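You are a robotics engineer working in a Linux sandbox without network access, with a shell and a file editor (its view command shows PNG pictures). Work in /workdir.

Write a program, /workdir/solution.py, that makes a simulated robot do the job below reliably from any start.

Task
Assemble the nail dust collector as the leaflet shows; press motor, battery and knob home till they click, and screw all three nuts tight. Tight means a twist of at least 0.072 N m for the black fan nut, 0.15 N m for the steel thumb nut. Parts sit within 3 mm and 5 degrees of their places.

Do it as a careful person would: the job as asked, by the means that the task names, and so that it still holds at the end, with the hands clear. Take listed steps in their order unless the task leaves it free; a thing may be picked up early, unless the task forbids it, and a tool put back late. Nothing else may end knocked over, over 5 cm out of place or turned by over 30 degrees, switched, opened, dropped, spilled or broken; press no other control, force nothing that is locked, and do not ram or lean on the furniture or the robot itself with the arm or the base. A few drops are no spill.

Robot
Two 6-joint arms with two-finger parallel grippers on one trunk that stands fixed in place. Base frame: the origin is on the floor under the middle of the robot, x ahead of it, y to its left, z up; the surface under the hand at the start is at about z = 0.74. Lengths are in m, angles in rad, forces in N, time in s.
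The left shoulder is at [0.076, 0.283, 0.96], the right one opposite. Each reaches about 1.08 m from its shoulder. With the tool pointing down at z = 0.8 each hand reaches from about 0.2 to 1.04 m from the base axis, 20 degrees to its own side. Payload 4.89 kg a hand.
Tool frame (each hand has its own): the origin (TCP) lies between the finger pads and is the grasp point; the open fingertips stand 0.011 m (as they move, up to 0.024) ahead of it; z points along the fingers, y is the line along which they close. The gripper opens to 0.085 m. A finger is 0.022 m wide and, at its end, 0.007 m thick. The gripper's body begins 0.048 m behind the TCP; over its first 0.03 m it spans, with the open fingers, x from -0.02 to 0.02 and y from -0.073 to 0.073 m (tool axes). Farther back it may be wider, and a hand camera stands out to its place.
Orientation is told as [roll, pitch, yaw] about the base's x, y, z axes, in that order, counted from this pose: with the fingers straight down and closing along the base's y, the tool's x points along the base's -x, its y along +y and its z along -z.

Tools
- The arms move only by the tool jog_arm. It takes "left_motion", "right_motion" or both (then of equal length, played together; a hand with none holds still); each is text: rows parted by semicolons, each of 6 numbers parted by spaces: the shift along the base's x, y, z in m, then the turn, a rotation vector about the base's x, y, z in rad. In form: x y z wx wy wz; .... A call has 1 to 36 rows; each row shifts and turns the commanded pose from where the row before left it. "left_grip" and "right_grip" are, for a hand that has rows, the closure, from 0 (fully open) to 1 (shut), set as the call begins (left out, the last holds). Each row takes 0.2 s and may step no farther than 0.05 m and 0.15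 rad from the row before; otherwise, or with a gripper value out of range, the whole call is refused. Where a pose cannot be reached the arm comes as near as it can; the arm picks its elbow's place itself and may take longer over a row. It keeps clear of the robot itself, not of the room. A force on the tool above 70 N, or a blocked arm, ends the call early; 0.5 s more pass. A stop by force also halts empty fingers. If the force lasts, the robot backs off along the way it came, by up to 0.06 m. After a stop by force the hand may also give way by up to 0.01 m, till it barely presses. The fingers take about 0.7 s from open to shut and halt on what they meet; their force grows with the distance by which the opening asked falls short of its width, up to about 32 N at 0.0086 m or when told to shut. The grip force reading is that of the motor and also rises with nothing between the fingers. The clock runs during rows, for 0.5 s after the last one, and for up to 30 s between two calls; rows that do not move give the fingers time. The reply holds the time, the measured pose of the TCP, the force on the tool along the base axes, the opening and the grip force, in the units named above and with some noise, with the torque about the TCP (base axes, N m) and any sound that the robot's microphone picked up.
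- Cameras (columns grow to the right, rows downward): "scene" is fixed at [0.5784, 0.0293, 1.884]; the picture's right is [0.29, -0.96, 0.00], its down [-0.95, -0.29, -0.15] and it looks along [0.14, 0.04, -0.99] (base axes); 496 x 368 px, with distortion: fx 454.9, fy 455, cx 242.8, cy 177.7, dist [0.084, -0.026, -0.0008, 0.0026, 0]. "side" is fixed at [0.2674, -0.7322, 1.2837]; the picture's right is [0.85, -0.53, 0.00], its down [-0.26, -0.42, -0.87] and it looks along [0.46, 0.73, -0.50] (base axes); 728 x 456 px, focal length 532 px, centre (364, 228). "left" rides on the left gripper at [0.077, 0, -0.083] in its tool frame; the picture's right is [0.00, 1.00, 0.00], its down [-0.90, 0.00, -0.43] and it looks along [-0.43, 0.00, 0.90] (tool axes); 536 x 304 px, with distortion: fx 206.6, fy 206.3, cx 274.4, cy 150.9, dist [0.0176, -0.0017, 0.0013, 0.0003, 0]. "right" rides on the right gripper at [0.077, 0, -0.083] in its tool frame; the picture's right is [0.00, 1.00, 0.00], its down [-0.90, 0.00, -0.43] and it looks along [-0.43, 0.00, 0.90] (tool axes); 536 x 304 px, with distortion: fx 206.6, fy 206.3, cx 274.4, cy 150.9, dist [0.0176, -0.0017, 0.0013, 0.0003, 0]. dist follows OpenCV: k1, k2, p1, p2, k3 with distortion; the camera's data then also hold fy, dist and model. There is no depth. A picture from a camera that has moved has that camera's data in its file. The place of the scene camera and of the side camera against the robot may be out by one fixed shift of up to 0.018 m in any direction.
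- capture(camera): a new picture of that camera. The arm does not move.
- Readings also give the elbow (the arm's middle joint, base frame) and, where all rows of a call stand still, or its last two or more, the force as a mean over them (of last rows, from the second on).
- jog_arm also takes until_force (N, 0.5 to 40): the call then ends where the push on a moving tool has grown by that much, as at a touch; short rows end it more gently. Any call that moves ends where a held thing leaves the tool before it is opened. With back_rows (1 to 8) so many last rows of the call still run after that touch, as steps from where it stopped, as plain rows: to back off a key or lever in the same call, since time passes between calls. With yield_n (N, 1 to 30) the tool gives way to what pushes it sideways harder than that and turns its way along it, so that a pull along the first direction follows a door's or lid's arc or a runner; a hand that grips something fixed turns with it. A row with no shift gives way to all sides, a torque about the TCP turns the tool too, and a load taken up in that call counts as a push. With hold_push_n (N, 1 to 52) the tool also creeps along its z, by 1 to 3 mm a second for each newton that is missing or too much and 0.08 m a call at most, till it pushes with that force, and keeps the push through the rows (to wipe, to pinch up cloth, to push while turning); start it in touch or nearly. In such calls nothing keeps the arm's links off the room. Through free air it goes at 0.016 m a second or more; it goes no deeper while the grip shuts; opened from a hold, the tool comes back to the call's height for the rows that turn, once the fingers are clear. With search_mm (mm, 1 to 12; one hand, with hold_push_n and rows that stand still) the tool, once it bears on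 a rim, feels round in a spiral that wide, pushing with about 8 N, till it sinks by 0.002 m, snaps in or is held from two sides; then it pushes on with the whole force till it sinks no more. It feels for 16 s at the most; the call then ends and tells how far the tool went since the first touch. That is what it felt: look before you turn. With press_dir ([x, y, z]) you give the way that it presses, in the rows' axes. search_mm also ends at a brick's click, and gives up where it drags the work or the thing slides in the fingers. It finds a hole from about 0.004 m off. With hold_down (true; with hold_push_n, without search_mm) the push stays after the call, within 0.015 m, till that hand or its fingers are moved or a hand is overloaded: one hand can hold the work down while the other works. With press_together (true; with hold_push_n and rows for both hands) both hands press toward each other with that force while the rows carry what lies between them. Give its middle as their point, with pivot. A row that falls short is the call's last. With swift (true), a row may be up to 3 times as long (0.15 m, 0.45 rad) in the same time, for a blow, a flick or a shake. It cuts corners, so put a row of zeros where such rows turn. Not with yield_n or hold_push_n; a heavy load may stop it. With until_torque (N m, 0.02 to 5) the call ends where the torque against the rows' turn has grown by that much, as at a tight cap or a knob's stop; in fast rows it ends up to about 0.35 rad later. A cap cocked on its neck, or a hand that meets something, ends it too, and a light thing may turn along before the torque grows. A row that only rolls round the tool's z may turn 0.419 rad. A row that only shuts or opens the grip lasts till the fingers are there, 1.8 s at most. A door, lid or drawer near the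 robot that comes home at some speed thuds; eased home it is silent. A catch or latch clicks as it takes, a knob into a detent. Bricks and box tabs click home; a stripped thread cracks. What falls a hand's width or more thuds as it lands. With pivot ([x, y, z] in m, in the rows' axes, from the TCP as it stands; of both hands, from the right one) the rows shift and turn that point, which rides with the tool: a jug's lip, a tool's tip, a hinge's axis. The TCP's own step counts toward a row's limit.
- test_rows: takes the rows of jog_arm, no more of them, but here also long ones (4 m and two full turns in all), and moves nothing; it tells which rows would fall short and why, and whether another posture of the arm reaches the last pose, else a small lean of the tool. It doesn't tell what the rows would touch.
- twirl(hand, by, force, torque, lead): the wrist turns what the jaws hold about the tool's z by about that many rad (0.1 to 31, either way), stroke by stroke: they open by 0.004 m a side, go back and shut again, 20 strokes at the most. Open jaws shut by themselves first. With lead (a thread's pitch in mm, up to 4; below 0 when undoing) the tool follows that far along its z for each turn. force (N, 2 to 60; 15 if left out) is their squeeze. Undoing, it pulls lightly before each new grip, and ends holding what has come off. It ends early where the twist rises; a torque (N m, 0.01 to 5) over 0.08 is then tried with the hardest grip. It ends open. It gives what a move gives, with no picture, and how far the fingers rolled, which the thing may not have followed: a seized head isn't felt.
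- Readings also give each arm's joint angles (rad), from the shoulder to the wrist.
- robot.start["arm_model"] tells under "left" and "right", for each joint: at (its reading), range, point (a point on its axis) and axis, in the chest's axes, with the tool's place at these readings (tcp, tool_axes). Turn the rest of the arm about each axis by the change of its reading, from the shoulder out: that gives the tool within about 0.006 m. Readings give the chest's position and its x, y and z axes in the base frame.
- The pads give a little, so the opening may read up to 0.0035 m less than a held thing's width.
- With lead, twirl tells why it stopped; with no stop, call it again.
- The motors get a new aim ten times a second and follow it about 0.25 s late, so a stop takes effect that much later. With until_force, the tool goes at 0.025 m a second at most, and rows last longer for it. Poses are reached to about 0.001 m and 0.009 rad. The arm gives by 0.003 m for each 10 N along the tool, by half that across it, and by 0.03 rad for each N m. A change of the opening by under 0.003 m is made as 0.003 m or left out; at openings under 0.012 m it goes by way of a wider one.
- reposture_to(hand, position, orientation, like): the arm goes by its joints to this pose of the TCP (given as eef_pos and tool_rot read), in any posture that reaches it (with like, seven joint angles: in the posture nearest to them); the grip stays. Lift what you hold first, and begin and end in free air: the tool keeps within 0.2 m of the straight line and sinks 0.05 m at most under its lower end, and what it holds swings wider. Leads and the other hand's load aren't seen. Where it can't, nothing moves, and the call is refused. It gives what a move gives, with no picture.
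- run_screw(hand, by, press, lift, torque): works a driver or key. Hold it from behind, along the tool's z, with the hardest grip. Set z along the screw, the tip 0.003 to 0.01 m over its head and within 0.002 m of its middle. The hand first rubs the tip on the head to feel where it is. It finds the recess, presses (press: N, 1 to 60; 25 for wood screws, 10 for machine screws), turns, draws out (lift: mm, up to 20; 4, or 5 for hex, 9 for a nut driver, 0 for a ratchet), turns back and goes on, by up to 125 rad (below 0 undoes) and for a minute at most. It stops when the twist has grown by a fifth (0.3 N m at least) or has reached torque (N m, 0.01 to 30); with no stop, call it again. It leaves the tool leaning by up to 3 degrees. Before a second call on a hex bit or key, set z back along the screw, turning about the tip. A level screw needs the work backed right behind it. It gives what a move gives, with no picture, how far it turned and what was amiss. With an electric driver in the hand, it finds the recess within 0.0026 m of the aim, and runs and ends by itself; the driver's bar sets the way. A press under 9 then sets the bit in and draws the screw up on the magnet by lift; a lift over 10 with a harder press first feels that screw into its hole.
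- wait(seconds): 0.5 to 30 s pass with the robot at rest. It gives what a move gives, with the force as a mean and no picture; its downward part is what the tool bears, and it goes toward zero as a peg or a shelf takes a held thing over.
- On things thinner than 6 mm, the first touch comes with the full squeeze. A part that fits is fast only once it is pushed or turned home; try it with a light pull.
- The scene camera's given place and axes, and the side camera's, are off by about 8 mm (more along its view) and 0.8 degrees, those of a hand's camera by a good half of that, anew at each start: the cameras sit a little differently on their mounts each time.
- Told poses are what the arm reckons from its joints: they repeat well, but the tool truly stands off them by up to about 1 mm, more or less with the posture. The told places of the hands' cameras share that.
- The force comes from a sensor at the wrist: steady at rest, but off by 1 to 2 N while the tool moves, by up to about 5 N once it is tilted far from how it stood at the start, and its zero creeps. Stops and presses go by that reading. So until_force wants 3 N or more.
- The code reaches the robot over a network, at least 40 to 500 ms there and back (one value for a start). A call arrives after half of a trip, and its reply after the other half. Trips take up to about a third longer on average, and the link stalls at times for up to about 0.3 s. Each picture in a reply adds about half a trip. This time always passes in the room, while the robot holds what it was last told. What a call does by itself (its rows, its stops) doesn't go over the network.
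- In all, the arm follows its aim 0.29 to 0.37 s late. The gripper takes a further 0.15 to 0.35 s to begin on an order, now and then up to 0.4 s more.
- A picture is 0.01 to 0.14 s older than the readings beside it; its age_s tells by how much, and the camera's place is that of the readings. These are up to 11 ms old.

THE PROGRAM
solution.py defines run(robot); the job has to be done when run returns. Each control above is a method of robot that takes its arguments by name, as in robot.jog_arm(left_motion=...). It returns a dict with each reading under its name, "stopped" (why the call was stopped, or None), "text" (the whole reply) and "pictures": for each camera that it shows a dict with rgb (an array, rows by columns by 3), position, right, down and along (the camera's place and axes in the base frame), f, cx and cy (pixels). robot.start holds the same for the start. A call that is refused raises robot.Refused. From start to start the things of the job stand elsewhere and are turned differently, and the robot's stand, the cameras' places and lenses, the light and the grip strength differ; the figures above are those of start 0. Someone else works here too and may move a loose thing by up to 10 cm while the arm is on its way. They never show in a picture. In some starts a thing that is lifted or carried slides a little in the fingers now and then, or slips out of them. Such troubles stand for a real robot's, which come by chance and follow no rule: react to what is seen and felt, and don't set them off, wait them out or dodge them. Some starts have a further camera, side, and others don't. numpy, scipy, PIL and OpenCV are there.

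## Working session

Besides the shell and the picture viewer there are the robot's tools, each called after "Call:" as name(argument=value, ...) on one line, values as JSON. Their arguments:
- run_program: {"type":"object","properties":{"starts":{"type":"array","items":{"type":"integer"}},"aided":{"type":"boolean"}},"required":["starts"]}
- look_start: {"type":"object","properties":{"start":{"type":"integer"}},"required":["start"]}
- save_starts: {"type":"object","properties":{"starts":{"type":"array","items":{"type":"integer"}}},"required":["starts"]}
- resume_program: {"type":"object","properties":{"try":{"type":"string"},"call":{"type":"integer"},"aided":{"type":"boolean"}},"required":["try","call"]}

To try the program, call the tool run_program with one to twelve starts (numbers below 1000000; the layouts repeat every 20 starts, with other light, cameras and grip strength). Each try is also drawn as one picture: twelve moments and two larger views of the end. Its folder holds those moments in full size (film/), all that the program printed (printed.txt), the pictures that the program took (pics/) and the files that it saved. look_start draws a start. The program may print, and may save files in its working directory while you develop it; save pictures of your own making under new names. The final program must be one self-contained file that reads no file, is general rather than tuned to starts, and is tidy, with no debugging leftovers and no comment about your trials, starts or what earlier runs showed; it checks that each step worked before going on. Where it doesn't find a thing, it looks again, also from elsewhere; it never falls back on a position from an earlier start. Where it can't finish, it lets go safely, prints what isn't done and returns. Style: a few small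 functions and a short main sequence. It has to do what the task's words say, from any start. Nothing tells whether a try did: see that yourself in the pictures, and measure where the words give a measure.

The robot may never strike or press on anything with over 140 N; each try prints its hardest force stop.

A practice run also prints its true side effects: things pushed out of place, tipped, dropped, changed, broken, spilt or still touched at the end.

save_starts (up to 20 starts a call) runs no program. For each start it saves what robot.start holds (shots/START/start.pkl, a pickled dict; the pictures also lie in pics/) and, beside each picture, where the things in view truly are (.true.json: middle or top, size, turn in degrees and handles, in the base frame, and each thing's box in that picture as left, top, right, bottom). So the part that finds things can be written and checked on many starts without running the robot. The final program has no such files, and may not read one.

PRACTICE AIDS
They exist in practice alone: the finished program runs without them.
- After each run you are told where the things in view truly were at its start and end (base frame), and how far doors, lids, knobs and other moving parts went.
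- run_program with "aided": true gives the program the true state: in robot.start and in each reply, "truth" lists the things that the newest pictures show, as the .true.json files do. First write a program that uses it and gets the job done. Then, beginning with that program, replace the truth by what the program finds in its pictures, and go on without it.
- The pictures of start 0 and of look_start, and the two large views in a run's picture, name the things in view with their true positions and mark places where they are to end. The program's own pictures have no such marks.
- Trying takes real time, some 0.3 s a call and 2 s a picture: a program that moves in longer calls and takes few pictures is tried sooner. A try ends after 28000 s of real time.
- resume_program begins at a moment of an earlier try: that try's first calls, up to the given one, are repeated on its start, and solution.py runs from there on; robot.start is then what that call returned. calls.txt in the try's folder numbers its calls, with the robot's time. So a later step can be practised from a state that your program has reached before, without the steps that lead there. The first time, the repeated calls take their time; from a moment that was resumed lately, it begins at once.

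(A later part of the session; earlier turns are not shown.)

```bash
cd /workdir && wc -l src/*.py && cat mk && cat src/10_geometry.py src/20_vision.py
```

```text
  146 src/10_geometry.py
  177 src/20_vision.py
  151 src/22_find.py
   92 src/25_models.py
  181 src/30_hand.py
  260 src/40_bench.py
  369 src/50_job.py
 1376 total
#!/bin/bash
cd /workdir; cat src/[0-9]*.py "$@" > solution.py; python3 -m py_compile solution.py
import math
import re
from dataclasses import dataclass, replace
from functools import cache, cached_property
from itertools import product

import cv2
import numpy as np
from scipy.spatial import ConvexHull
from scipy.spatial.transform import Rotation

MM = 0.001
X, Y, Z = np.eye(3)


# ---------------------------------------------------------------- geometry

def turn(vector):
    return Rotation.from_rotvec(vector).as_matrix()


def turn_of(matrix):
    return Rotation.from_matrix(matrix).as_rotvec()


def unit(v):
    return v / (np.linalg.norm(v, axis=-1, keepdims=True) + 1e-12)


def wrap(angle, period=2 * math.pi):
    return (angle + period / 2) % period - period / 2


@dataclass
class Pose:
    p: np.ndarray
    R: np.ndarray

    def __call__(self, points):
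        return np.asarray(points) @ self.R.T + self.p

    def __matmul__(self, other):
        return Pose(self(other.p), self.R @ other.R)

    def inverse(self):
        return Pose(-self.p @ self.R, self.R.T)

    def moved(self, shift):
        return Pose(self.p + shift, self.R)

    def turned(self, vector):
        return Pose(self.p, turn(vector) @ self.R)

    @property
    def yaw(self):
        return math.atan2(self.R[1, 0] - self.R[0, 1], self.R[0, 0] + self.R[1, 1])

    @property
    def tilt(self):
        return math.acos(np.clip(self.R[2, 2], -1, 1))


def upright(x, y, z, yaw=0.0):
    return Pose(np.array([x, y, z], float), turn(Z * yaw))


def disc(radius, x=0, y=0, sides=28):
    a = np.arange(sides) * 2 * math.pi / sides
    return np.c_[x + radius * np.cos(a), y + radius * np.sin(a)]


def plate(length, width, x=0, y=0, corner=0, steps=5):
    """A rectangle's outline, its corners cut (steps=1) or rounded."""
    a = np.linspace(0, math.pi / 2, steps + 1 if corner else 1)
    q = np.c_[length / 2 + corner * (np.cos(a) - 1), width / 2 + corner * (np.sin(a) - 1)]
    return np.vstack([q, q[::-1] * [-1, 1], -q, q[::-1] * [1, -1]]) + [x, y]


def at(outline, z):
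    return np.c_[outline, np.full(len(outline), z)] * MM


def prism(outline, low, high):
    return np.vstack([at(outline, low), at(outline, high)])


def beyond(planes, points):
    return (points @ planes[:, :-1].T + planes[:, -1]).max(1)


class Shape:
    """A thing's edges, from convex solids and flat marks; screens only hide edges."""

    def __init__(self, solids=(), marks=(), screens=(), spacing=1.5):
        self.solids, self.marks, self.screens = list(solids), list(marks), list(screens)
        edges, self.hulls = [], []
        for k, points in enumerate([*solids, *screens]):
            hull = ConvexHull(points)
            self.hulls.append(np.unique(hull.equations.round(7), axis=0))
            normals = hull.equations[:, :3]
            for i, j in np.argwhere(hull.neighbors > np.arange(len(normals))[:, None]):
                a, b = points[np.delete(hull.simplices[i], j)]
                n, m = normals[i], normals[hull.neighbors[i, j]]
                if k < len(solids) and n @ m < 0.9999:
                    edges.append((a, b, n, m))
        for mark in marks:
            n = unit(np.cross(mark[1] - mark[0], mark[2] - mark[1]))
            edges += [(a, b, n, n) for a, b in zip(mark, np.roll(mark, -1, 0))]
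        rows = []
        for a, b, n, m in edges:
            length = np.linalg.norm(b - a)
            count = max(1, round(length / (spacing * MM)))
            rows += [np.r_[a + (b - a) * (i + 0.5) / count, (b - a) / length, n, m, length / count]
                     for i in range(count)]
        self.points, self.tangents, self.n, self.m, self.lengths = np.hsplit(np.array(rows), [3, 6, 9, 12])
        crease = (self.n * self.m).sum(1)
        self.sharp = (crease < 0.8) | (crease > 0.9999)
        self.corners = np.vstack([*solids, *screens, *marks])
        self.bounds = np.unique(ConvexHull(self.corners).equations.round(7), axis=0)
        self.middle = (self.corners.min(0) + self.corners.max(0)) / 2
        self.radius = np.linalg.norm((self.corners - self.middle)[:, :2], axis=1).max()

    def distance(self, points):
        """How far the points are outside the shape's convex wrapping."""
        return beyond(self.bounds, points)

    def clearance(self, points):
        """The least distance of the points from the solids themselves, 0.01 at most."""
        near = points[self.distance(points) < 0.01]
        return min(beyond(planes, near).min(initial=0.01) for planes in self.hulls)

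    def hides(self, points, eye, depth=0.4 * MM):
        rays, hidden = unit(eye - points), np.zeros(len(points), bool)
        for planes in self.hulls:
            slope = rays @ planes[:, :3].T
            t = -(points @ planes[:, :3].T + planes[:, 3]) / np.where(abs(slope) < 1e-9, 1e-9, slope)
            enter = np.where(slope <= -1e-9, t, 0).max(1).clip(0)
            hidden |= np.where(slope > -1e-9, t, 9).min(1) - enter > depth
        return hidden

    def visible(self, eye, most=9999):
        rays = unit(eye - self.points)
        front, other = (self.n * rays).sum(1) > 0.03, (self.m * rays).sum(1) > 0.03
        index = np.flatnonzero((front ^ other) | (front & self.sharp))
        index = index[::len(index) // most + 1]
        return index[~self.hides(self.points[index] + rays[index] * 0.2 * MM, eye)]


# ---------------------------------------------------------------- pictures and fitting

class View:
    """One picture, with the pose of its camera corrected by the hand's mount."""

    def __init__(self, picture, eye):
        self.rgb = np.asarray(picture["rgb"], np.uint8)
        self.image = cv2.GaussianBlur(np.sqrt(self.rgb.astype(np.float32) + 6) * 16, (0, 0), 0.6)
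        axes = np.c_[picture["right"], picture["down"], picture["along"]]
        self.told = Pose(np.array(picture["position"], float), Rotation.from_matrix(axes).as_matrix())
        self.f = np.array([picture["f"], picture.get("fy", picture["f"])])
        self.centre = np.array([picture["cx"], picture["cy"]])
        self.dist = np.array(picture.get("dist", np.zeros(5)), float)
        self.eye, self.tool = eye, None
        self.free = np.ones(self.rgb.shape[:2], np.uint8)

    @property
    def pose(self):
        return self.told @ self.eye.mount

    def pixels(self, local):
        x, y = (local[:, :2] / local[:, 2:].clip(0.01)).clip(-2.2, 2.2).T
        k1, k2, p1, p2, k3 = self.dist
        r = x * x + y * y
        s = 1 + r * (k1 + r * (k2 + r * k3))
        return np.c_[x * s + 2 * p1 * x * y + p2 * (r + 2 * x * x),
                     y * s + 2 * p2 * x * y + p1 * (r + 2 * y * y)] * self.f + self.centre

    def project(self, points):
        return self.pixels(self.pose.inverse()(points))

    def sample(self, image, px, border=cv2.BORDER_REPLICATE):
        return cv2.remap(image, px.astype(np.float32), None, cv2.INTER_LINEAR, borderMode=border)

    def sees(self, px):
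        return self.sample(self.free, px[None], cv2.BORDER_CONSTANT)[0] > 0

    def silhouette(self, points):
        mask = np.zeros_like(self.free)
        return cv2.fillConvexPoly(mask, cv2.convexHull(self.project(points).round().astype(np.int32)), 1)

    def blank(self, *solids):
        """Leaves what these solids hide out of all further use."""
        for points in solids:
            self.free[self.silhouette(points) > 0] = 0
        self.free = cv2.erode(self.free, np.ones((5, 5), np.uint8), borderValue=0)

    def cast(self):
        """The tint of the brightest things in the picture."""
        seen = self.rgb[self.free > 0] + 6.0
        return np.median(tint(seen[seen.sum(1) >= np.percentile(seen.sum(1), 96)]), axis=0)

    @cached_property
    def colours(self):
        """For each material, how much each pixel looks like it, from 0 to 1."""
        rgb = cv2.GaussianBlur(self.rgb.astype(np.float32), (0, 0), 0.7) + 6
        seen = rgb[self.free > 0]
        greys = seen[(abs(tint(seen) - self.eye.white - [0.03, 0]) < 0.2).all(1)]
        if not len(greys):
            greys = seen
        logs = np.log(rgb / np.median(greys[tint(greys)[:, 1] >= np.median(tint(greys)[:, 1])], axis=0))
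        red, blue, light = logs[..., 0] - logs[..., 1], logs[..., 2] - logs[..., 1], logs.mean(2)
        around = cv2.medianBlur(self.rgb, 41).astype(np.float32) + 6
        power, upright_edge, slanted_edge = (cv2.GaussianBlur(part, (0, 0), 2.0) for part in self.gradients)
        rounded = power - np.hypot(upright_edge, slanted_edge)
        grey, coppery = ramp(np.hypot(red, blue / 2), 0.2, 0.1), ramp(red + 0.22 * blue, 0.13, 0.22)
        black = ramp(np.log(rgb.max(2) / around.max(2).clip(np.median(seen) / 1.5)), -0.5, -1.0)
        yellow = ramp(blue, -1.0, -1.4) * (1 - coppery) * ramp(light, -1.2, -0.8)
        return dict(white=grey * ramp(light, 0.05, 0.25), steel=grey * rounded / (rounded + 150), black=black,
                    battery=np.maximum(ramp(np.log(rgb.max(2) / np.median(seen)), -0.7, -1.1), yellow),
                    blue=ramp(blue, 0.15, 0.35) * ramp(red, -0.1, -0.4),
                    green=ramp(red, -0.55, -0.85) * ramp(blue, 0.1, 0),
                    pink=ramp(red, 0.12, 0.22) * ramp(blue, -0.2, -0.1), copper=coppery * ramp(blue, -0.06, -0.16),
                    wood=ramp(blue, -0.2, -0.4) * ramp(red, 0, 0.1) * (1 - coppery))

    @cached_property
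    def gradients(self):
        gx, gy = (cv2.Sobel(self.image, -1, *axis) / 6 for axis in ((1, 0), (0, 1)))
        return (gy * gy + gx * gx).sum(2), (gy * gy - gx * gx).sum(2), -2 * (gx * gy).sum(2)

    @cached_property
    def edges(self):
        """For eight directions, how near each pixel is to an edge that runs that way."""
        _, upright_edge, slanted_edge = self.gradients
        maps = []
        for angle in np.arange(8) * math.pi / 4:
            power = (upright_edge * math.cos(angle) + slanted_edge * math.sin(angle)).clip(0)
            maps.append(cv2.GaussianBlur(power / (power + 60), (0, 0), 1.2) * self.free)
        return np.pad(maps, ((0, 0), (1, 1), (1, 1)))


def tint(rgb):
    return np.log(rgb[:, ::2] / rgb[:, 1:2])


def ramp(value, zero, one):
    return ((value - zero) / (one - zero)).clip(0, 1)


def edge_profiles(view, shape, pose, offsets):
    """The colour steps across each visible edge of the shape, and how those edges move."""
    camera = view.pose
    index = shape.visible(pose.inverse()(camera.p))
    relative = camera.inverse() @ pose
    local = relative(shape.points[index])
    px = view.pixels(local)
    along = view.pixels(local + shape.tangents[index] @ relative.R.T * shape.lengths[index]) - px
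    keep = view.sees(px) & (local[:, 2] > 0.03) if len(px) else np.zeros(0, bool)
    if not keep.any():
        return None
    local, px, along = local[keep], px[keep], along[keep]
    normal = unit(along[:, ::-1] * [1, -1])
    line = px[:, None] + normal[:, None] * offsets[:, None]
    step = sum(view.sample(view.image, line + (along * s + normal * 0.7)[:, None])
               - view.sample(view.image, line + (along * s - normal * 0.7)[:, None]) for s in (-0.3, 0.3))
    pull = np.c_[normal, -(normal * local[:, :2]).sum(1) / local[:, 2]] * view.f[0] / local[:, 2:]
    return np.linalg.norm(step, axis=2) / 3.5, np.linalg.norm(along, axis=1), local, pull


def edge_offsets(view, shape, pose, reach):
    offsets = np.arange(-reach, reach + 0.01, 0.5)
    found = edge_profiles(view, shape, pose, offsets)
    if found is None:
        return None
    steps, lengths, local, pull = found
    peaks = (steps[:, 1:-1] >= steps[:, :-2]) & (steps[:, 1:-1] > steps[:, 2:])
    merit = peaks * np.sqrt(steps[:, 1:-1]) * np.exp(-(offsets[1:-1] / reach) ** 2)
    rows, best = np.arange(len(steps)), merit.argmax(1) + 1
    a, b, c = steps[rows, best - 1], steps[rows, best], steps[rows, best + 1]
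    offset = offsets[best] + (0.25 * (a - c) / np.minimum(a - 2 * b + c, -1e-6)).clip(-0.3, 0.3)
    return offset, peaks.any(1) * b * b / (b * b + 30), lengths, local, pull


def edge_match(views, shape, pose):
    """The share of the shape's visible edges that the pictures bear out."""
    good = total = 0.0
    for view in views:
        found = edge_offsets(view, shape, pose, 2)
        if found:
            offset, strength, lengths = found[:3]
            good += (lengths * strength * np.exp(-(offset / 0.8) ** 2)).sum()
            total += lengths.sum()
    return good / (total + 10)


def fit(views, shape, pose, slack, reaches=(6, 4, 3, 2, 2, 2), eye=None):
    """Moves the pose, within about its slack, onto the pictured edges; with an eye, its mount too."""
    start = pose
    stiffness = 1 / np.r_[slack, [6 * MM] * 3, [0.012] * 3] ** 2
    for reach in reaches:
        A, b = [], []
        for view in views:
            found = edge_offsets(view, shape, pose, reach)
            if found:
                offset, strength, lengths, local, pull = found
                camera = view.pose
                world = pull @ camera.R.T
                A.append(np.c_[world, np.cross(camera(local) - pose.p, world),
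                               -pull * (view.eye is eye), -np.cross(local, pull) * (view.eye is eye)])
                b.append(np.c_[offset, strength * lengths])
        if not A:
            break
        count = 12 if eye else 6
        A, (offset, weight), prior = np.vstack(A)[:, :count], np.vstack(b).T, stiffness[:count]
        drift = np.r_[pose.p - start.p, turn_of(pose.R @ start.R.T)]
        if eye:
            drift = np.r_[drift, eye.mount.p, turn_of(eye.mount.R)]
        x = np.zeros(count)
        for _ in range(5):
            w = weight / (1 + ((offset - A @ x) / (0.22 * reach)) ** 2) ** 2
            x = np.linalg.solve(A.T @ (A * w[:, None]) + np.diag(prior), A.T @ (w * offset) - prior * drift)
        pose = pose.moved(x[:3]).turned(x[3:6])
        if eye:
            eye.mount = eye.mount @ Pose(x[6:9], turn(x[9:]))
    return pose
```

```bash
cd /workdir && cat src/22_find.py src/25_models.py
```

```text
# ---------------------------------------------------------------- finding things

TABLE = 0.74
FLOORS = (TABLE + 8 * MM, TABLE)
LIKELY, SURE = 0.33, 0.62
FREELY = [5 * MM, 5 * MM, 4 * MM, 0.2, 0.2, 0.2]
RESTING = [5 * MM, 5 * MM, 0.2 * MM, 0.001, 0.001, 0.2]
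ON_TABLE = [0.01, 0.01, 0.02 * MM, 0.0001, 0.0001, 0.1]


@dataclass(eq=False)
class Kind:
    name: str
    shape: Shape
    colour: str
    period: float = 0.0         # the least turn that leaves it unchanged; 0 if it is round
    leans: tuple = (0,)         # the tilts at which it is sought
    handle: int = 0             # which of its solids the fingers take
    two_faced: bool = False     # it looks much the same upside down
    shelves: tuple = ()         # heights at which another thing may come to lie on it

    def attitudes(self, lean):
        """The ways in which it may lie at that lean."""
        step = min(0.5, 6 * MM / self.shape.radius)
        return [turn(Z * yaw) @ turn(Y * lean) @ turn(Z * side)
                for side in np.arange(0, self.period * bool(lean) or 0.1, math.pi / 4)
                for yaw in np.arange(0, 2 * math.pi if lean else self.period or 0.1, step)]


@dataclass(eq=False)
class Thing:
    kind: Kind
    pose: Pose
    score: float = 0.0
    views: tuple = ()

    @property
    def middle(self):
        return self.pose(self.kind.shape.middle)

    @property
    def corners(self):
        return self.pose(self.kind.shape.corners)

    def distance(self, points):
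        return self.kind.shape.distance(self.pose.inverse()(points))

    def clearance(self, points):
        return self.kind.shape.clearance(self.pose.inverse()(points))

    def hides(self, point, eye):
        return self.kind.shape.hides(*(self.pose.inverse()(p) for p in ([point], eye)))[0]

    def flipped(self):
        return replace(self, pose=self.pose @ Pose(2 * self.kind.shape.middle, turn(X * math.pi)))


def best_views(views, point, count=3):
    def merit(view):
        ray = point - view.pose.p
        return view.sees(view.project(point + at(disc(15, sides=6), 0))).mean() * -ray[2] / (ray @ ray)
    return [view for view in sorted(views, key=merit, reverse=True)[:count] if merit(view) > 0]


def patches(views, kind, area, height):
    """Places in the area where the kind's colour makes a patch of about its size, with their strength, strongest first."""
    size = min(kind.shape.radius, 0.1)
    cell = max(2.5 * MM, size / 10)
    grid = np.mgrid[area[0][0]:area[1][0]:cell, area[0][1]:area[1][1]:cell, height:height + 1].T[0]
    total, weight = np.zeros((2, *grid.shape[:2]))
    for view in views:
        px, ray = view.project(grid.reshape(-1, 3)).reshape(len(grid), -1, 2), grid - view.pose.p
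        trust = view.sample(view.free, px, cv2.BORDER_CONSTANT) * (ray[..., 2] / (ray * ray).sum(2)) ** 4
        total += trust * view.sample(view.colours[kind.colour], px)
        weight += trust
    inner, outer = (cv2.GaussianBlur(total / (weight + 1e-3), (0, 0), k * size / cell) for k in (0.5, 1.2))
    response, window = inner - 0.8 * outer, np.ones((2 * round(size / cell) + 1,) * 2, np.uint8)
    peaks = (response == cv2.dilate(response, window)) & (response > 0.03)
    return sorted(zip(grid[peaks], response[peaks]), key=lambda pair: -pair[1])


def slide_scores(views, shape, pose, shifts):
    """How well the pictures bear out the shape's edges, for each shift of its pose."""
    total, seen = np.zeros(len(shifts)), np.full(len(shifts), 25.0)
    for view in views:
        camera = view.pose
        index, relative = shape.visible(pose.inverse()(camera.p), 70), camera.inverse() @ pose
        local = relative(shape.points[index])
        px = view.pixels(local)
        along = view.pixels(local + shape.tangents[index] @ relative.R.T * MM) - px
        way = np.round(np.arctan2(along[:, 1], along[:, 0]) * 8 / math.pi).astype(int) % 8
        x, y, z = local.T.astype(np.float32)[:, None] + (shifts @ camera.R).T.astype(np.float32)[..., None]
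        warp = (px + 1.5 - local[:, :2] / local[:, 2:] * view.f).astype(np.float32)
        u, v = ((w / z.clip(0.01) * view.f[i] + warp[:, i]).clip(0, view.free.shape[1 - i] + 1).astype(int)
                for i, w in enumerate((x, y)))
        total += view.edges[way, v, u].sum(1)
        seen += np.pad(view.free, 1)[v, u].sum(1)
    return total / seen


def guesses(views, shape, attitudes, point, span, floors):
    """Poses near the point that rest on one of the floors, the best borne out first."""
    steps = np.arange(-span, span, 1.6 * np.linalg.norm(point - views[0].pose.p) / views[0].f[0])
    shifts = np.stack(np.meshgrid(steps, steps, floors), -1).reshape(-1, 3) - floors[0] * Z
    scored = []
    for R in attitudes:
        pose = Pose(np.r_[(point - R @ shape.middle)[:2], floors[0] - (shape.corners @ R[2]).min(initial=0)], R)
        scores = slide_scores(views, shape, pose, shifts)
        scored.append((scores.max(), pose.moved(shifts[scores.argmax()])))
    return [pose for _, pose in sorted(scored, key=lambda pair: -pair[0])]


def judged(views, kind, pose, floors=FLOORS):
    """The thing as fitted from this pose on, with its score; level if it may be, on the first floor if in doubt."""
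    shape = kind.shape
    pose = fit(views, shape, pose, FREELY, (9, 7, 5, 4, 3, 2, 2) if shape.radius > 0.06 else (4, 3, 2, 2, 2))
    match = edge_match(views, shape, pose)
    if pose.tilt < 0.4:
        floor = min(floors, key=lambda z: abs(z - pose.p[2]) + 3 * MM * (z != floors[0]))
        level = upright(*pose(shape.middle)[:2], floor, pose.yaw)
        refitted = fit(views, shape, level, RESTING, (3, 2, 2))
        if 1.12 * edge_match(views, shape, refitted) > match:
            pose, match = upright(*refitted.p[:2], floor, refitted.yaw), 1.12 * edge_match(views, shape, refitted)
        elif pose.tilt * shape.radius < 2.2 * MM and abs(pose.p[2] - floor) < 5 * MM:
            pose = level
    masks = [view.silhouette(pose(shape.corners)) & view.free for view in views]
    share = sum((view.colours[kind.colour] * mask).sum() for view, mask in zip(views, masks)) / (np.sum(masks) + 1)
    return Thing(kind, pose, match * min(1, share / 0.2), views)


def best_of(things):
    return max(things, key=lambda thing: thing.score, default=None)


def recognise(views, kind, area, others=(), floors=FLOORS, least=LIKELY):
    """The best match for the kind in the area, apart from the other things, or None."""
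    shape, merits = kind.shape, {}
    places = [(point, strength) for point, strength in patches(views, kind, area, np.mean(floors) + shape.middle[2])
              if all(other.distance(point[None]) > 4 * MM for other in others)]
    for point, strength in places[:6]:
        near = best_views(views, point)
        for lean in kind.leans if near else ():
            for pose in guesses(near, shape, kind.attitudes(lean), point, 6 * MM + 0.65 * shape.radius, floors)[:3]:
                thing = judged(near, kind, pose, floors)
                if thing.score > least:
                    merits[thing] = thing.score * strength ** 0.5
            if merits and best_of(merits).score > SURE + 0.12 * (lean != kind.leans[-1]):
                return best_of(merits)
    return max(merits, key=merits.get, default=None)


# ---------------------------------------------------------------- the kit (mm, z up from each foot)

WELL, BAY, DIAL, STUD_Y, DECK = (-42, 0), (72.4, 23.6), (72.1, -54.9), 73, 70

DECK_MARKS = [at(plate(224, 164, corner=10), DECK), at(plate(40.2, 60.2, *BAY), DECK)] + [
    at(disc(1.2, DIAL[0] + 18 * math.cos(a), DIAL[1] + 18 * math.sin(a), 8), DECK)
    for a in np.radians([-30, 10, 50, 90, 130])]
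WELL_MARKS = [at(plate(124.3, 124.3, *WELL), DECK)]
SOCKET_MARKS = [at(plate(47, 47, *WELL, 10.8, 1), 9), at(plate(38.3, 38.3, *WELL, 8.2, 1), 9)]
WELL_WALLS = [prism(plate(10, 130, WELL[0] + s * 62), 2, 61) for s in (-1, 1)] + [
    prism(plate(130, 10, WELL[0], s * 62), 2, 61) for s in (-1, 1)]
STUDS = [prism(disc(2.5, WELL[0], s * STUD_Y, 12), DECK, 99) for s in (-1, 1)]
CASE = [prism(plate(*block), 0, DECK)
        for block in ((7.6, 164, -108.2), (91.6, 164, 66.2), (224, 19.6, 0, -72.2), (224, 19.6, 0, 72.2))]
HOUSING = Shape(STUDS, DECK_MARKS + WELL_MARKS + SOCKET_MARKS, WELL_WALLS + CASE, spacing=3)
BLADE = np.array([[25, 6.5, 11.8], [25, -6.5, 0], [51.7, -11, 0], [51.7, 11, 11.8]])
BLADES = [np.vstack([BLADE + [0, 0.6, -0.6], BLADE - [0, 0.6, -0.6]]) * MM @ turn(Z * k * math.pi / 4)
          for k in range(8)]
SLOPE = Pose(np.zeros(3), turn(X * math.pi / 3))
PANELS = [SLOPE(at(plate(100.5, 88, 100.5 * i - 151, 88 * j + 52), 0)) for i in range(4) for j in range(3)]
SHEET = SLOPE(at(plate(420, 303, 0, 151.5), 0))
ANY_LEAN = (0, 0.6, math.pi / 2)


def bore(radius, low, high):
    return [at(disc(radius, sides=14), high), at(disc(radius, sides=14), low)[::-1]]


SHAPES = dict(
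    housing=HOUSING,
    leaflet=Shape([], [SHEET, *PANELS], [np.vstack([SHEET, at(plate(420, 193, 0, 96.5), 0)])], 10),
    board=Shape([prism(plate(260, 260, corner=6), 0, 8)], spacing=6),
    grille=Shape([prism(plate(140, 164, corner=9), 0, 20), prism(plate(47, 14.5), 20, 33)],
                 [at(plate(126, 126), 20)] + [at(disc(2.8, 0, s * STUD_Y, 14), 20) for s in (-1, 1)], spacing=3),
    filter=Shape([prism(plate(124, 124), 0, 11.5), prism(plate(14, 40), 11.5, 23.5)],
                 [at(plate(49, 112, s * 31.5), 11.5) for s in (-1, 1)], spacing=3),
    impeller=Shape([prism(disc(26), 0, 11), prism(disc(12.6), 11, 25.5), *BLADES], bore(2.6, 0, 25.5), spacing=2.5),
    pad=Shape([np.vstack([prism(plate(55.5, 95.5, corner=11.7), 0.8, 18), at(plate(46.8, 86.5, corner=7.7), 28)])],
              spacing=2),
    battery=Shape([prism(plate(37.8, 59.8), 1.8, 42.5)], [at(plate(26.9, 45), 44.5)], spacing=2),
    motor=Shape([prism(plate(37.6, 37.6, corner=8, steps=1), 0, 16), prism(disc(2.5, sides=12), 18, 43)],
                [at(disc(11.7), 18)]),
    knob=Shape([prism(disc(12.7), 0, 15)]),
    fan_nut=Shape([prism(disc(9.7), 1.2, 13)], bore(3.1, 1.2, 13)),
    thumb_nut=Shape([np.vstack([at(disc(11.6), 0.3), at(disc(11.1), 13)])], bore(2.8, 0.3, 13)))

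# The parts are sought in this order, the least mistakable first.
KINDS = {name: Kind(name, SHAPES[name], *looks, **more) for name, looks, more in [
    ("housing", ("white", 2 * math.pi), dict(shelves=(3, 10, DECK + 1, DECK + 20))),
    ("leaflet", ("white", 2 * math.pi), {}),
    ("board", ("wood", math.pi / 2), {}),
    ("grille", ("copper", math.pi, (0, 0.5)), dict(handle=1, shelves=(20,))),
    ("filter", ("green", math.pi, (0, 0.6)), dict(handle=1, shelves=(11.5,))),
    ("impeller", ("blue", math.pi / 4, (0, 0.6)), dict(handle=1)),
    ("pad", ("pink", math.pi, (0, 0.2, 0.8, math.pi / 2)), dict(shelves=(28,))),
    ("battery", ("battery", math.pi, (0, 0.35, math.pi / 2)), dict(two_faced=True)),
    ("motor", ("steel", math.pi / 2, (0, 0.3, math.pi / 2, 2.12)), {}),
    ("knob", ("copper", 0, ANY_LEAN), dict(two_faced=True)),
    ("fan_nut", ("black", 0, ANY_LEAN), dict(two_faced=True)),
    ("thumb_nut", ("steel", 0, ANY_LEAN), dict(two_faced=True))]}


@dataclass(eq=False)
class Step:
    """One part of the leaflet's order. Lengths are in mm."""
    name: str
    seat: tuple         # its foot in the housing's frame
    width: float        # between the fingers
    tips: float         # the fingertips above its foot
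    meets: float        # how far above the seat it may first touch
    rests: float = 0    # how far above the seat it stops once it has found its way in
    across: float = 0   # the way the fingers close, from its own x (rad)
    click: bool = False
    twist: float = 0    # the least twist of a tight nut (N m)

    @property
    def kind(self):
        return KINDS[self.name]


STEPS = [Step("motor", (*WELL, 7), 38, 8, 6, 1.5, click=True),
         Step("impeller", (*WELL, 16.5), 25.6, 14, 28),
         Step("fan_nut", (*WELL, 42.5), 19.8, 3, 9, 4.5, twist=0.072),
         Step("filter", (*WELL, 61.3), 14, 13, 9),
         Step("grille", (*WELL, DECK), 14, 22, 30, across=math.pi / 2),
         Step("thumb_nut", (WELL[0], -STUD_Y, 90), 24, 2.5, 10, 4.5, twist=0.15),
         Step("thumb_nut", (WELL[0], STUD_Y, 90), 24, 2.5, 10, 4.5, twist=0.15),
         Step("battery", (*BAY, 40), 38, 33, 30, 10, click=True),
         Step("pad", (*BAY, DECK), 56, 10, 1),
         Step("knob", (*DIAL, DECK), 26, 5, 11, 2, click=True)]
```

```bash
cd /workdir && cat src/30_hand.py src/40_bench.py
```

```text
# ---------------------------------------------------------------- the hands

DOWN = np.diag([-1.0, 1.0, -1.0])
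CAMERA = Pose(np.array([0.07686, 0, -0.0831]),
              Rotation.from_matrix([[0, -0.9027, -0.4302], [1, 0, 0], [0, -0.4302, 0.9027]]).as_matrix())
OPEN = 0.0851
WRIST, REACH = 0.242, 0.805
SWING = 2.35
GIVE = 0.15 * MM
STILL = np.zeros(6)


class Trouble(Exception):
    def __init__(self, why, dropped=None):
        super().__init__(why)
        self.dropped = dropped


def tip_reach(opening):
    """How far the fingertips stand ahead of the TCP."""
    return np.interp(opening / MM, [0, 25, 38, 48, 59, 72, 85], [24, 23.8, 22.7, 21.3, 19.1, 15.6, 10.9]) * MM


def finger_solids(opening):
    w, tip = opening / MM / 2, tip_reach(opening) / MM
    for s in (-1, 1):
        yield prism(plate(22, 7, 0, s * (w + 3.5)), tip - 38, tip)
        yield np.vstack([at(plate(15, 6, 0, s * (w + 7)), tip - 6),
                         prism(plate(28, 22, 0, s * (w + 13)), tip - 58, tip - 38)])
        yield np.vstack([prism(plate(30, 14, 0, s * (w + 23)), tip - 52, tip - 44), at(plate(40, 52, 0, s * 48), -70)])


@cache
def hand_points(opening):
    """Points all over the fingers, the wrist and the camera, in the tool's frame."""
    wrist, camera = prism(disc(45, sides=8), -220, -75), prism(plate(44, 44, 80), -125, -72)
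    return Shape([*finger_solids(opening), wrist, camera], spacing=6).points


def facing(yaw, pitch=0.0):
    return turn(Z * yaw) @ turn(Y * pitch) @ DOWN


def heading(tool_R):
    return Pose(None, tool_R @ DOWN).yaw


class Hand:
    """One arm with its gripper and camera; its load is a thing in the tool's frame."""

    def __init__(self, robot, side, sounds):
        self.robot, self.side, self.sounds = robot, side, sounds
        self.sign = 1 if side == "left" else -1
        self.shoulder = np.add(robot.start["chest position"], robot.start["arm_model"][side]["point"][0])
        self.mount, self.white, self.camera_offsets, self.casts = upright(0, 0, 0), None, [], []
        self.load = None
        self.read(robot.start)
        self.aim = self.pose

    def call(self, control, **arguments):
        try:
            reply = control(**arguments)
        except self.robot.Refused as refusal:
            raise Trouble(refusal)
        self.sounds.extend(re.findall("snap|pop", str(reply.get("heard"))))
        return reply

    def read(self, reply):
        rot = Rotation.from_euler("xyz", reply[self.side + "_tool_rot"]).as_matrix()
        self.pose = Pose(np.array(reply[self.side + "_eef_pos"], float), rot @ DOWN)
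        self.opening = reply[self.side + "_grip_width"]
        self.force = np.array(reply[self.side + "_wrist_force"], float)
        self.twist = reply[self.side + "_wrist_torque"][2]

    def jog(self, rows, opening=None, **options):
        """Plays the rows; returns why they were stopped, or None."""
        if opening is not None:
            options[self.side + "_grip"] = float(np.clip(1 - opening / OPEN, 0, 1))
        options[self.side + "_motion"] = "; ".join(" ".join(f"{v:.5f}" for v in row) for row in rows)
        reply = self.call(self.robot.jog_arm, **options)
        self.read(reply)
        for row in rows:
            self.aim = self.aim.moved(row[:3]).turned(row[3:])
        trust = 1.0 if reply["stopped"] or "hold_push_n" in options else 0.4 * (not np.any(rows[-1]))
        self.aim = self.aim.moved(trust * (self.pose.p - self.aim.p)).turned(
            trust * turn_of(self.pose.R @ self.aim.R.T))
        if self.load and (self.opening < 8 * MM or "left the tool" in str(reply["stopped"])):
            load = self.let_go(16 * MM)
            raise Trouble(f"the {load.kind.name} slipped out", Thing(load.kind, self.pose @ load.pose))
        return reply["stopped"]

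    def poses_along(self, goals, step):
        """A way through the goals; the wrist turns by way of straight ahead, never past its end."""
        poses = [self.aim]
        for goal in goals:
            here = poses[-1]
            yaw, swing = heading(here.R), heading(goal.R) - heading(here.R)
            lean = turn(-Z * yaw) @ here.R
            tip, shift = turn_of(turn(-Z * (yaw + swing)) @ goal.R @ lean.T), goal.p - here.p
            count = math.ceil(max(np.linalg.norm(shift) / step, math.hypot(swing, *tip) / 0.135) - 1e-6)
            poses += [Pose(here.p + shift * t, turn(Z * (yaw + swing * t)) @ turn(tip * t) @ lean)
                      for t in np.linspace(0, 1, count + 1)[1:]]
        return poses

    def rows_along(self, goals, step):
        poses = self.poses_along(goals, step)
        return [np.r_[b.p - a.p, turn_of(b.R @ a.R.T)] for a, b in zip(poses, poses[1:])]

    def go(self, *goals, step=0.04, opening=None):
        rows = self.rows_along(goals, step) + [STILL]
        for i in range(0, len(rows), 36):
            stopped = self.jog(rows[i:i + 36], opening)
            if stopped:
                raise Trouble(stopped)

    def feel(self, goal, force=5, step=1.5 * MM):
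        """Moves gently toward the goal; tells whether it touched something."""
        rows = self.rows_along([goal], step) or [STILL]
        return any(self.jog(rows[i:i + 36], until_force=force) for i in range(0, len(rows), 36))

    def push(self, force, **search):
        self.jog([STILL] * 10, hold_push_n=force, **search)

    def roll(self, angle, **options):
        """Turns about the tool's own axis, clockwise from above; returns why it was stopped, or None."""
        count = max(1, math.ceil(abs(angle) / 0.4))
        return self.jog([np.r_[0, 0, 0, self.aim.R[:, 2] * angle / count]] * count, **options)

    def rest_twist(self):
        """The twist that the sensor reads while the fingers hold nothing."""
        readings = []
        for _ in range(4):
            self.jog([STILL])
            readings.append(self.twist)
        return np.mean(readings)

    def set_opening(self, opening):
        self.jog([STILL] * 4, opening)

    def let_go(self, gap=8 * MM):
        load, self.load = self.load, None
        self.set_opening(self.opening + gap)
        return load

    def body(self):
        """Points all over the hand and its load, in the tool's frame."""
        points = hand_points(round(self.opening, 2))
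        return np.vstack([points, self.load.corners, self.load.pose(self.load.kind.shape.points)]) if self.load else points

    def bearing(self, pose):
        """The way in which the arm points when the tool has this pose."""
        x, y, _ = pose(-Z * WRIST) - self.shoulder
        return math.atan2(y, x) + self.sign * math.asin(0.134 / max(0.134, math.hypot(x, y)))

    def joints(self, pose):
        """The wrist's three joints when the tool has this pose; the forearm ends at the last."""
        across = turn(Z * self.bearing(pose)) @ Y
        return np.cumsum([pose(-Z * WRIST), -0.1 * unit(np.cross(pose.R[:, 2], across)), 0.127 * self.sign * across], 0)

    def stretch(self, pose):
        return np.linalg.norm(self.joints(pose)[-1] - self.shoulder)

    def leftmost(self, pose):
        return max(self.joints(pose)[-1, 1] + 0.054, pose(self.body())[:, 1].max())

    def within_reach(self, pose):
        way = (self.shoulder - pose.p) * [1, 1, 0]
        return pose.moved(unit(way) * max(0, self.stretch(pose) - REACH + 0.02))

    def look(self):
        view = View(self.call(self.robot.capture, camera=self.side)["pictures"][self.side], self)
        self.camera_offsets.append(view.told.p - self.pose(CAMERA.p))
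        view.told = view.told.moved(-np.median(self.camera_offsets[-9:], axis=0))
        view.tool = view.told @ CAMERA.inverse()
        view.free[-len(view.free) // 9:] = 0
        view.blank(*(view.tool(solid) for solid in finger_solids(self.opening)))
        self.casts.append(view.cast())
        self.white = np.median(self.casts[:9], axis=0)
        return view


# ---------------------------------------------------------------- what stands where

OVER_ALL = TABLE + 0.12
HIGH = TABLE + 0.31
AROUND_HOUSING = [((0, 0.08), 0.22, 0, 0.1), ((0, -0.08), 0.22, 0, 0.1), ((0, 0), 0.2, -1.4, 0),
                  ((0, 0), 0.2, 0, -0.45), ((0, 0), 0.2, 1.4, 0.3), ((0.02, 0), 0.18, 0, 0.44)]
AROUND_PART = [(0.9, -0.25), (-0.9, -0.25), (0, 0.25), (1.4, 0.15), (-1.4, 0.15), (0, 0.6),
               (2.0, -0.1), (-2.0, -0.1), (0.2, -0.15), (0.7, 0.4), (-0.7, 0.4)]


class Bench:
    """The table as last seen, and the moves that need to know of it."""

    def __init__(self, robot):
        sounds = []
        self.hands = [Hand(robot, side, sounds) for side in ("right", "left")]
        self.hand = self.housing = self.leaflet = None
        self.boards, self.loose, self.done, self.decoys, self.fumbles = [], [], [], [], []
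        self.wall, self.surveys = math.inf, 0

    @property
    def fixtures(self):
        return [thing for thing in (self.housing, self.leaflet, *self.boards) if thing]

    def seat(self, step):
        return self.housing.pose @ upright(*np.multiply(step.seat, MM))

    def park(self, hand):
        self.travel(hand, Pose(np.array([0.45, 0.38 * hand.sign, HIGH]), DOWN), OPEN)

    def use(self, hand):
        if self.hand not in (None, hand):
            self.park(self.hand)
        self.hand = hand
        return hand

    def rise(self, points):
        """How far the points have to go up, or may come down, to pass just over what is near them."""
        shortfall = TABLE - points[:, 2].min()
        for thing in [self.housing, *self.boards, *self.loose]:
            near = beyond(ConvexHull(thing.corners[:, :2]).equations, points[:, :2]) < 0.025
            shortfall = max(shortfall, thing.corners[:, 2].max() - points[near, 2].min(initial=math.inf))
        return shortfall + 0.015

    def way(self, hand, corners):
        """Poses along the corners: an empty hand goes over everything, a load no higher than it must."""
        body, poses = hand.body(), hand.poses_along(corners, 0.02 if hand.load else 0.035)
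        needed = [pose.p[2] + (self.rise(pose(body)) if hand.load else max(0, OVER_ALL - pose(body)[:, 2].min()))
                  for pose in poses]
        heights = np.minimum(np.maximum.accumulate(needed), np.maximum.accumulate(needed[::-1])[::-1])
        return [pose.moved(Z * (z - pose.p[2])) for pose, z in zip(poses, heights)]

    def travel(self, hand, goal, opening=None):
        """Takes the hand to the goal by a short and low way that keeps clear of the leaflet."""
        def price(way):
            room = np.array([self.leaflet.distance(pose(hand.body())).min() for pose in way])
            return 1000 * (0.02 - room).clip(0).sum() + sum(pose.p[2] - TABLE for pose in way)

        ways = [self.way(hand, [hand.aim.moved(-X * back), goal.moved(-X * back), goal]) for back in (0, 0.05, 0.12)]
        way = min(ways, key=price) if self.leaflet else ways[0]
        if way[0].p[2] > hand.aim.p[2] + MM:
            hand.go(way[0], step=0.015)
        hand.go(*way[1:], step=0.025 if hand.load else 0.045, opening=opening)
        if abs(way[-1].p[2] - goal.p[2]) > MM:
            hand.go(goal, step=0.015)

    def look_from(self, hand, pose):
        while hand.leftmost(pose) > self.wall - 0.025:
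            pose = pose.moved(-Y * 0.005)
        pose = hand.within_reach(pose)
        while self.leaflet and self.leaflet.distance(pose(hand_points(OPEN))).min() < 0.02:
            pose = pose.moved([-0.01, 0, 0.005])
        self.travel(hand, pose, OPEN)
        return hand.look()

    def look_at(self, hand, point, distance, yaw, pitch):
        R = facing(yaw, pitch)
        return self.look_from(hand, Pose(point - R @ CAMERA(Z * distance), R))

    def look_down(self, hand, places, yaw=0.0):
        return [self.look_from(hand, Pose(np.array([np.clip(x, 0.33, 0.82), y * hand.sign, HIGH]), facing(yaw, 0.15)))
                for x, y in places]

    def find_housing(self, hand):
        kind = self.housing.kind if self.housing else KINDS["housing"]
        for y, yaw in ((0.1, 0), (0.0, 0.5), (0.05, -0.5)):
            views = self.look_down(hand, [(x, y) for x in (0.45, 0.62, 0.79)], yaw)
            found = recognise(views, kind, [[0.3, -0.35], [1.1, 0.35]], floors=[TABLE], least=0.45)
            if found:
                self.housing = replace(found, pose=upright(*found.pose.p[:2], TABLE, found.pose.yaw), views=())
                return
        raise Trouble("the housing is not to be seen")

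    def find_wall(self, hand):
        """The wall at the table's left end shows as a dark seam."""
        x, ys = self.housing.pose.p[0], np.arange(0.4, 0.85, 0.002)
        view, = self.look_down(hand, [(x - 0.22, 0.27)])
        grid = np.stack(np.meshgrid(np.arange(x - 0.3, x + 0.05, 0.005), ys, TABLE), -1).reshape(-1, 3)
        px = view.project(grid).reshape(len(ys), -1, 2)
        light, seen = np.log(view.sample(view.image, px).mean(2)), view.sample(view.free, px, cv2.BORDER_CONSTANT)
        dip = ((np.minimum(light[12:], light[:-12]) - light[6:-6]).clip(-0.03, 0.03) * seen[12:] * seen[:-12]).mean(1)
        if dip.max() > 0.005:
            self.wall = ys[6 + dip.argmax()]

    def calibrate(self, hand):
        """Learns how the hand's camera sits on its mount, from pictures all round the housing."""
        middle = self.housing.pose(Z * 0.06)
        views = [self.look_at(hand, middle + [x, y * hand.sign, 0], *how) for (x, y), *how in AROUND_HOUSING]
        pose = fit(views, HOUSING, self.housing.pose, ON_TABLE, (14, 12, 10, 8, 6, 4, 3, 2, 2, 2), eye=hand)
        self.housing = replace(self.housing, pose=upright(*pose.p[:2], TABLE, pose.yaw), views=views[2:])
        return edge_match(views, HOUSING, pose) > 0.4

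    def refit_housing(self, views):
        shape = self.housing.kind.shape
        pose = fit(views, shape, self.housing.pose, RESTING, (7, 5, 4, 3, 2, 2))
        if min(edge_match([view], shape, pose) for view in views) < 0.25:
            return False
        self.housing = replace(self.housing, pose=upright(*pose.p[:2], TABLE, pose.yaw), views=views)
        return True

    def see_housing(self, hand):
        """Looks where exactly the housing stands now; returns the pictures."""
        for _ in range(3):
            views = [self.look_at(hand, self.housing.pose(Z * 0.06), 0.21, *how) for how in ((0.7, 0), (-0.7, 0.3))]
            if self.refit_housing(views):
                return views
            self.find_housing(hand)
        raise Trouble("the housing is not to be made out")

    def survey(self, hand):
        x, shift = self.housing.pose.p[0], 0.03 * (self.surveys % 3)
        places = [(x - 0.25, 0.36), (x - 0.07, 0.4), (x + 0.12, 0.36), (x + 0.12, 0.12), (x - 0.07, 0.08), (x - 0.25, 0.12)]
        return self.look_down(hand, np.add(places, [-shift, shift]))

    def find_leaflet(self, views):
        kind, point = KINDS["leaflet"], self.housing.pose.p + [0.25, 0, 0.1]
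        near = sorted(views, key=lambda view: np.linalg.norm(view.tool.p - point))[:4]
        facing_us = [turn(Z * (yaw - math.pi / 2)) for yaw in np.arange(-0.3, 0.31, 0.02)]
        poses = [fit(near, kind.shape, pose, ON_TABLE, (9, 7, 5, 4, 3, 2, 2))
                 for pose in guesses(near, kind.shape, facing_us, point, 0.16, [TABLE])[:3]]
        self.leaflet = best_of(Thing(kind, pose, edge_match(near, kind.shape, pose)) for pose in poses)

    def find_boards(self, views):
        for side in (-0.68, 0.68):
            half = self.housing.pose.p[:2] + np.sort([[-0.36, 0], [0.28, side]], axis=0)
            self.boards += filter(None, [recognise(views, KINDS["board"], half, floors=[TABLE])])

    def known_besides(self, kind):
        return [self.leaflet, *self.loose, *(decoy for decoy in self.decoys[-2:] if decoy.kind is kind)]

    def take_stock(self, views):
        """Finds the parts that are still to be fitted."""
        self.loose, self.surveys = [], self.surveys + 1
        area = self.housing.pose.p[:2] + [[-0.36, -0.68], [0.28, 0.68]]
        for step in sorted(STEPS[len(self.done):], key=lambda step: list(KINDS).index(step.name)):
            others = [self.housing, *self.known_besides(step.kind)]
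            self.loose += filter(None, [recognise(views, step.kind, area, others, least=0.22)])

    def get_to_know(self):
        for hand in self.hands:
            self.park(hand)
        views = []
        for hand in self.hands:
            self.use(hand)
            if not self.housing:
                self.find_housing(hand)
            if not self.calibrate(hand):
                hand.mount = upright(0, 0, 0)
                self.find_housing(hand)
                if not self.calibrate(hand):
                    raise Trouble(f"the {hand.side} camera does not make out the housing")
            if hand.side == "left":
                self.find_wall(hand)
            views += self.survey(hand)
        self.find_leaflet(views)
        self.find_boards(views)
        self.take_stock(views)

    def whereabouts(self, kind):
        """The likeliest place of such a part; where the table shows none, it may lie on the housing."""
        if all(thing.kind is not kind for thing in self.loose):
            order = sorted(self.hands, key=lambda hand: hand is not self.hand)
            self.take_stock([view for hand in order for view in self.survey(self.use(hand))])
        things = [thing for thing in self.loose if thing.kind is kind]
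        if not things:
            self.decoys = []
        return max(things, key=lambda thing: thing.score or 1, default=Thing(kind, self.housing.pose))

    def forget(self, thing):
        self.loose = [other for other in self.loose if other is not thing]

    def look_round(self, hand, place, skip):
        """Three pictures of the place, from sides where the housing doesn't hide it."""
        for z in (0.015, 0.045, 0.11):
            point = np.r_[place, TABLE + z]
            sides = [how for how in AROUND_PART if not self.housing.hides(point, point - facing(*how) @ CAMERA.R[:, 2])]
            if len(sides) > 2:
                break
        return [self.look_at(hand, point, 0.23, *sides[(3 * skip + i) % len(sides)]) for i in range(3)]

    def search(self, views, thing):
        """The thing where it was or near there: on the table, or else on or in something that stands there."""
        kind, place, others = thing.kind, np.r_[thing.middle[:2], TABLE + 4 * MM], self.known_besides(thing.kind)
        floors = FLOORS if any(board.distance(place[None]) < 0 for board in self.boards) else FLOORS[::-1]
        found = judged(views, kind, thing.pose, floors)
        searches = [(place[:2] + [[-0.15], [0.15]], [self.housing, *others], floors, LIKELY)]
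        others += [Thing(kind, self.seat(step)) for step in self.done if step.kind is kind]
        for host in (self.housing, *self.loose):
            searches += [([host.corners.min(0), host.corners.max(0)], [other for other in others if other is not host],
                          [host.pose.p[2] + shelf * MM], 0.45)
                         for shelf in host.kind.shelves if host.distance(place[None]) < 0.05]
        for search in searches:
            if found.score < SURE:
                found = best_of(filter(None, [found, recognise(views, kind, *search)]))
        turned_over = kind.two_faced and not thing.score and found.pose.R[:, 2] @ thing.pose.R[:, 2] < -0.1
        return found.flipped() if turned_over else found

    def inspect(self, hand, thing):
        """Looks at a loose thing from close by; returns it as it lies now, or None."""
        self.forget(thing)
        misses = len(self.fumbles)
        for _ in range(4):
            seen = self.search(self.look_round(hand, thing.middle[:2], misses), thing)
            if seen.score < LIKELY:
                misses += 1
            elif math.dist(seen.middle[:2], thing.middle[:2]) > 0.03:
                thing = replace(seen, score=thing.score)
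            else:
                self.loose.append(seen)
                return seen
        self.decoys += [thing] * bool(thing.score)
        return None

    def fumbled(self, thing, tool, why):
        """Notes a grasp that failed; after three, the thing is taken to be something else."""
        self.fumbles.append(tool)
        if len(self.fumbles) % 3 == 0:
            self.forget(thing)
            self.decoys.append(thing)
        return Trouble(f"the {thing.kind.name} {why}")

    def free_spot(self, radius):
        """A place in front of the housing with room for a thing of this radius."""
        x, y, _ = self.housing.pose.p
        spots = np.mgrid[x - 0.3 + radius:x - 0.1:0.01, y - 0.18:y + 0.18:0.01, TABLE:TABLE + 1].reshape(3, -1).T
        room = np.min([thing.distance(spots + Z * 4 * MM) for thing in self.fixtures + self.loose], axis=0)
        return spots[np.argmax(room.clip(0, radius + 0.07) - 0.1 * abs(spots[:, 1]) - 0.02 * abs(spots[:, 0] - x + 0.21))]

    def record(self, step):
        """From now on the part belongs to the housing's shape."""
        self.done.append(step)
        shape, part, seat = self.housing.kind.shape, step.kind.shape, upright(*np.multiply(step.seat, MM))
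        solids, marks = [seat(solid) for solid in part.solids], [seat(mark) for mark in part.marks]
        if step.name == "grille":
            shape = Shape(shape.solids + solids, shape.marks + marks, shape.screens, spacing=3)
        else:
            shape = Shape(shape.solids, shape.marks, shape.screens + [np.vstack(solids)], spacing=3)
        self.housing = replace(self.housing, kind=replace(self.housing.kind, shape=shape))
```

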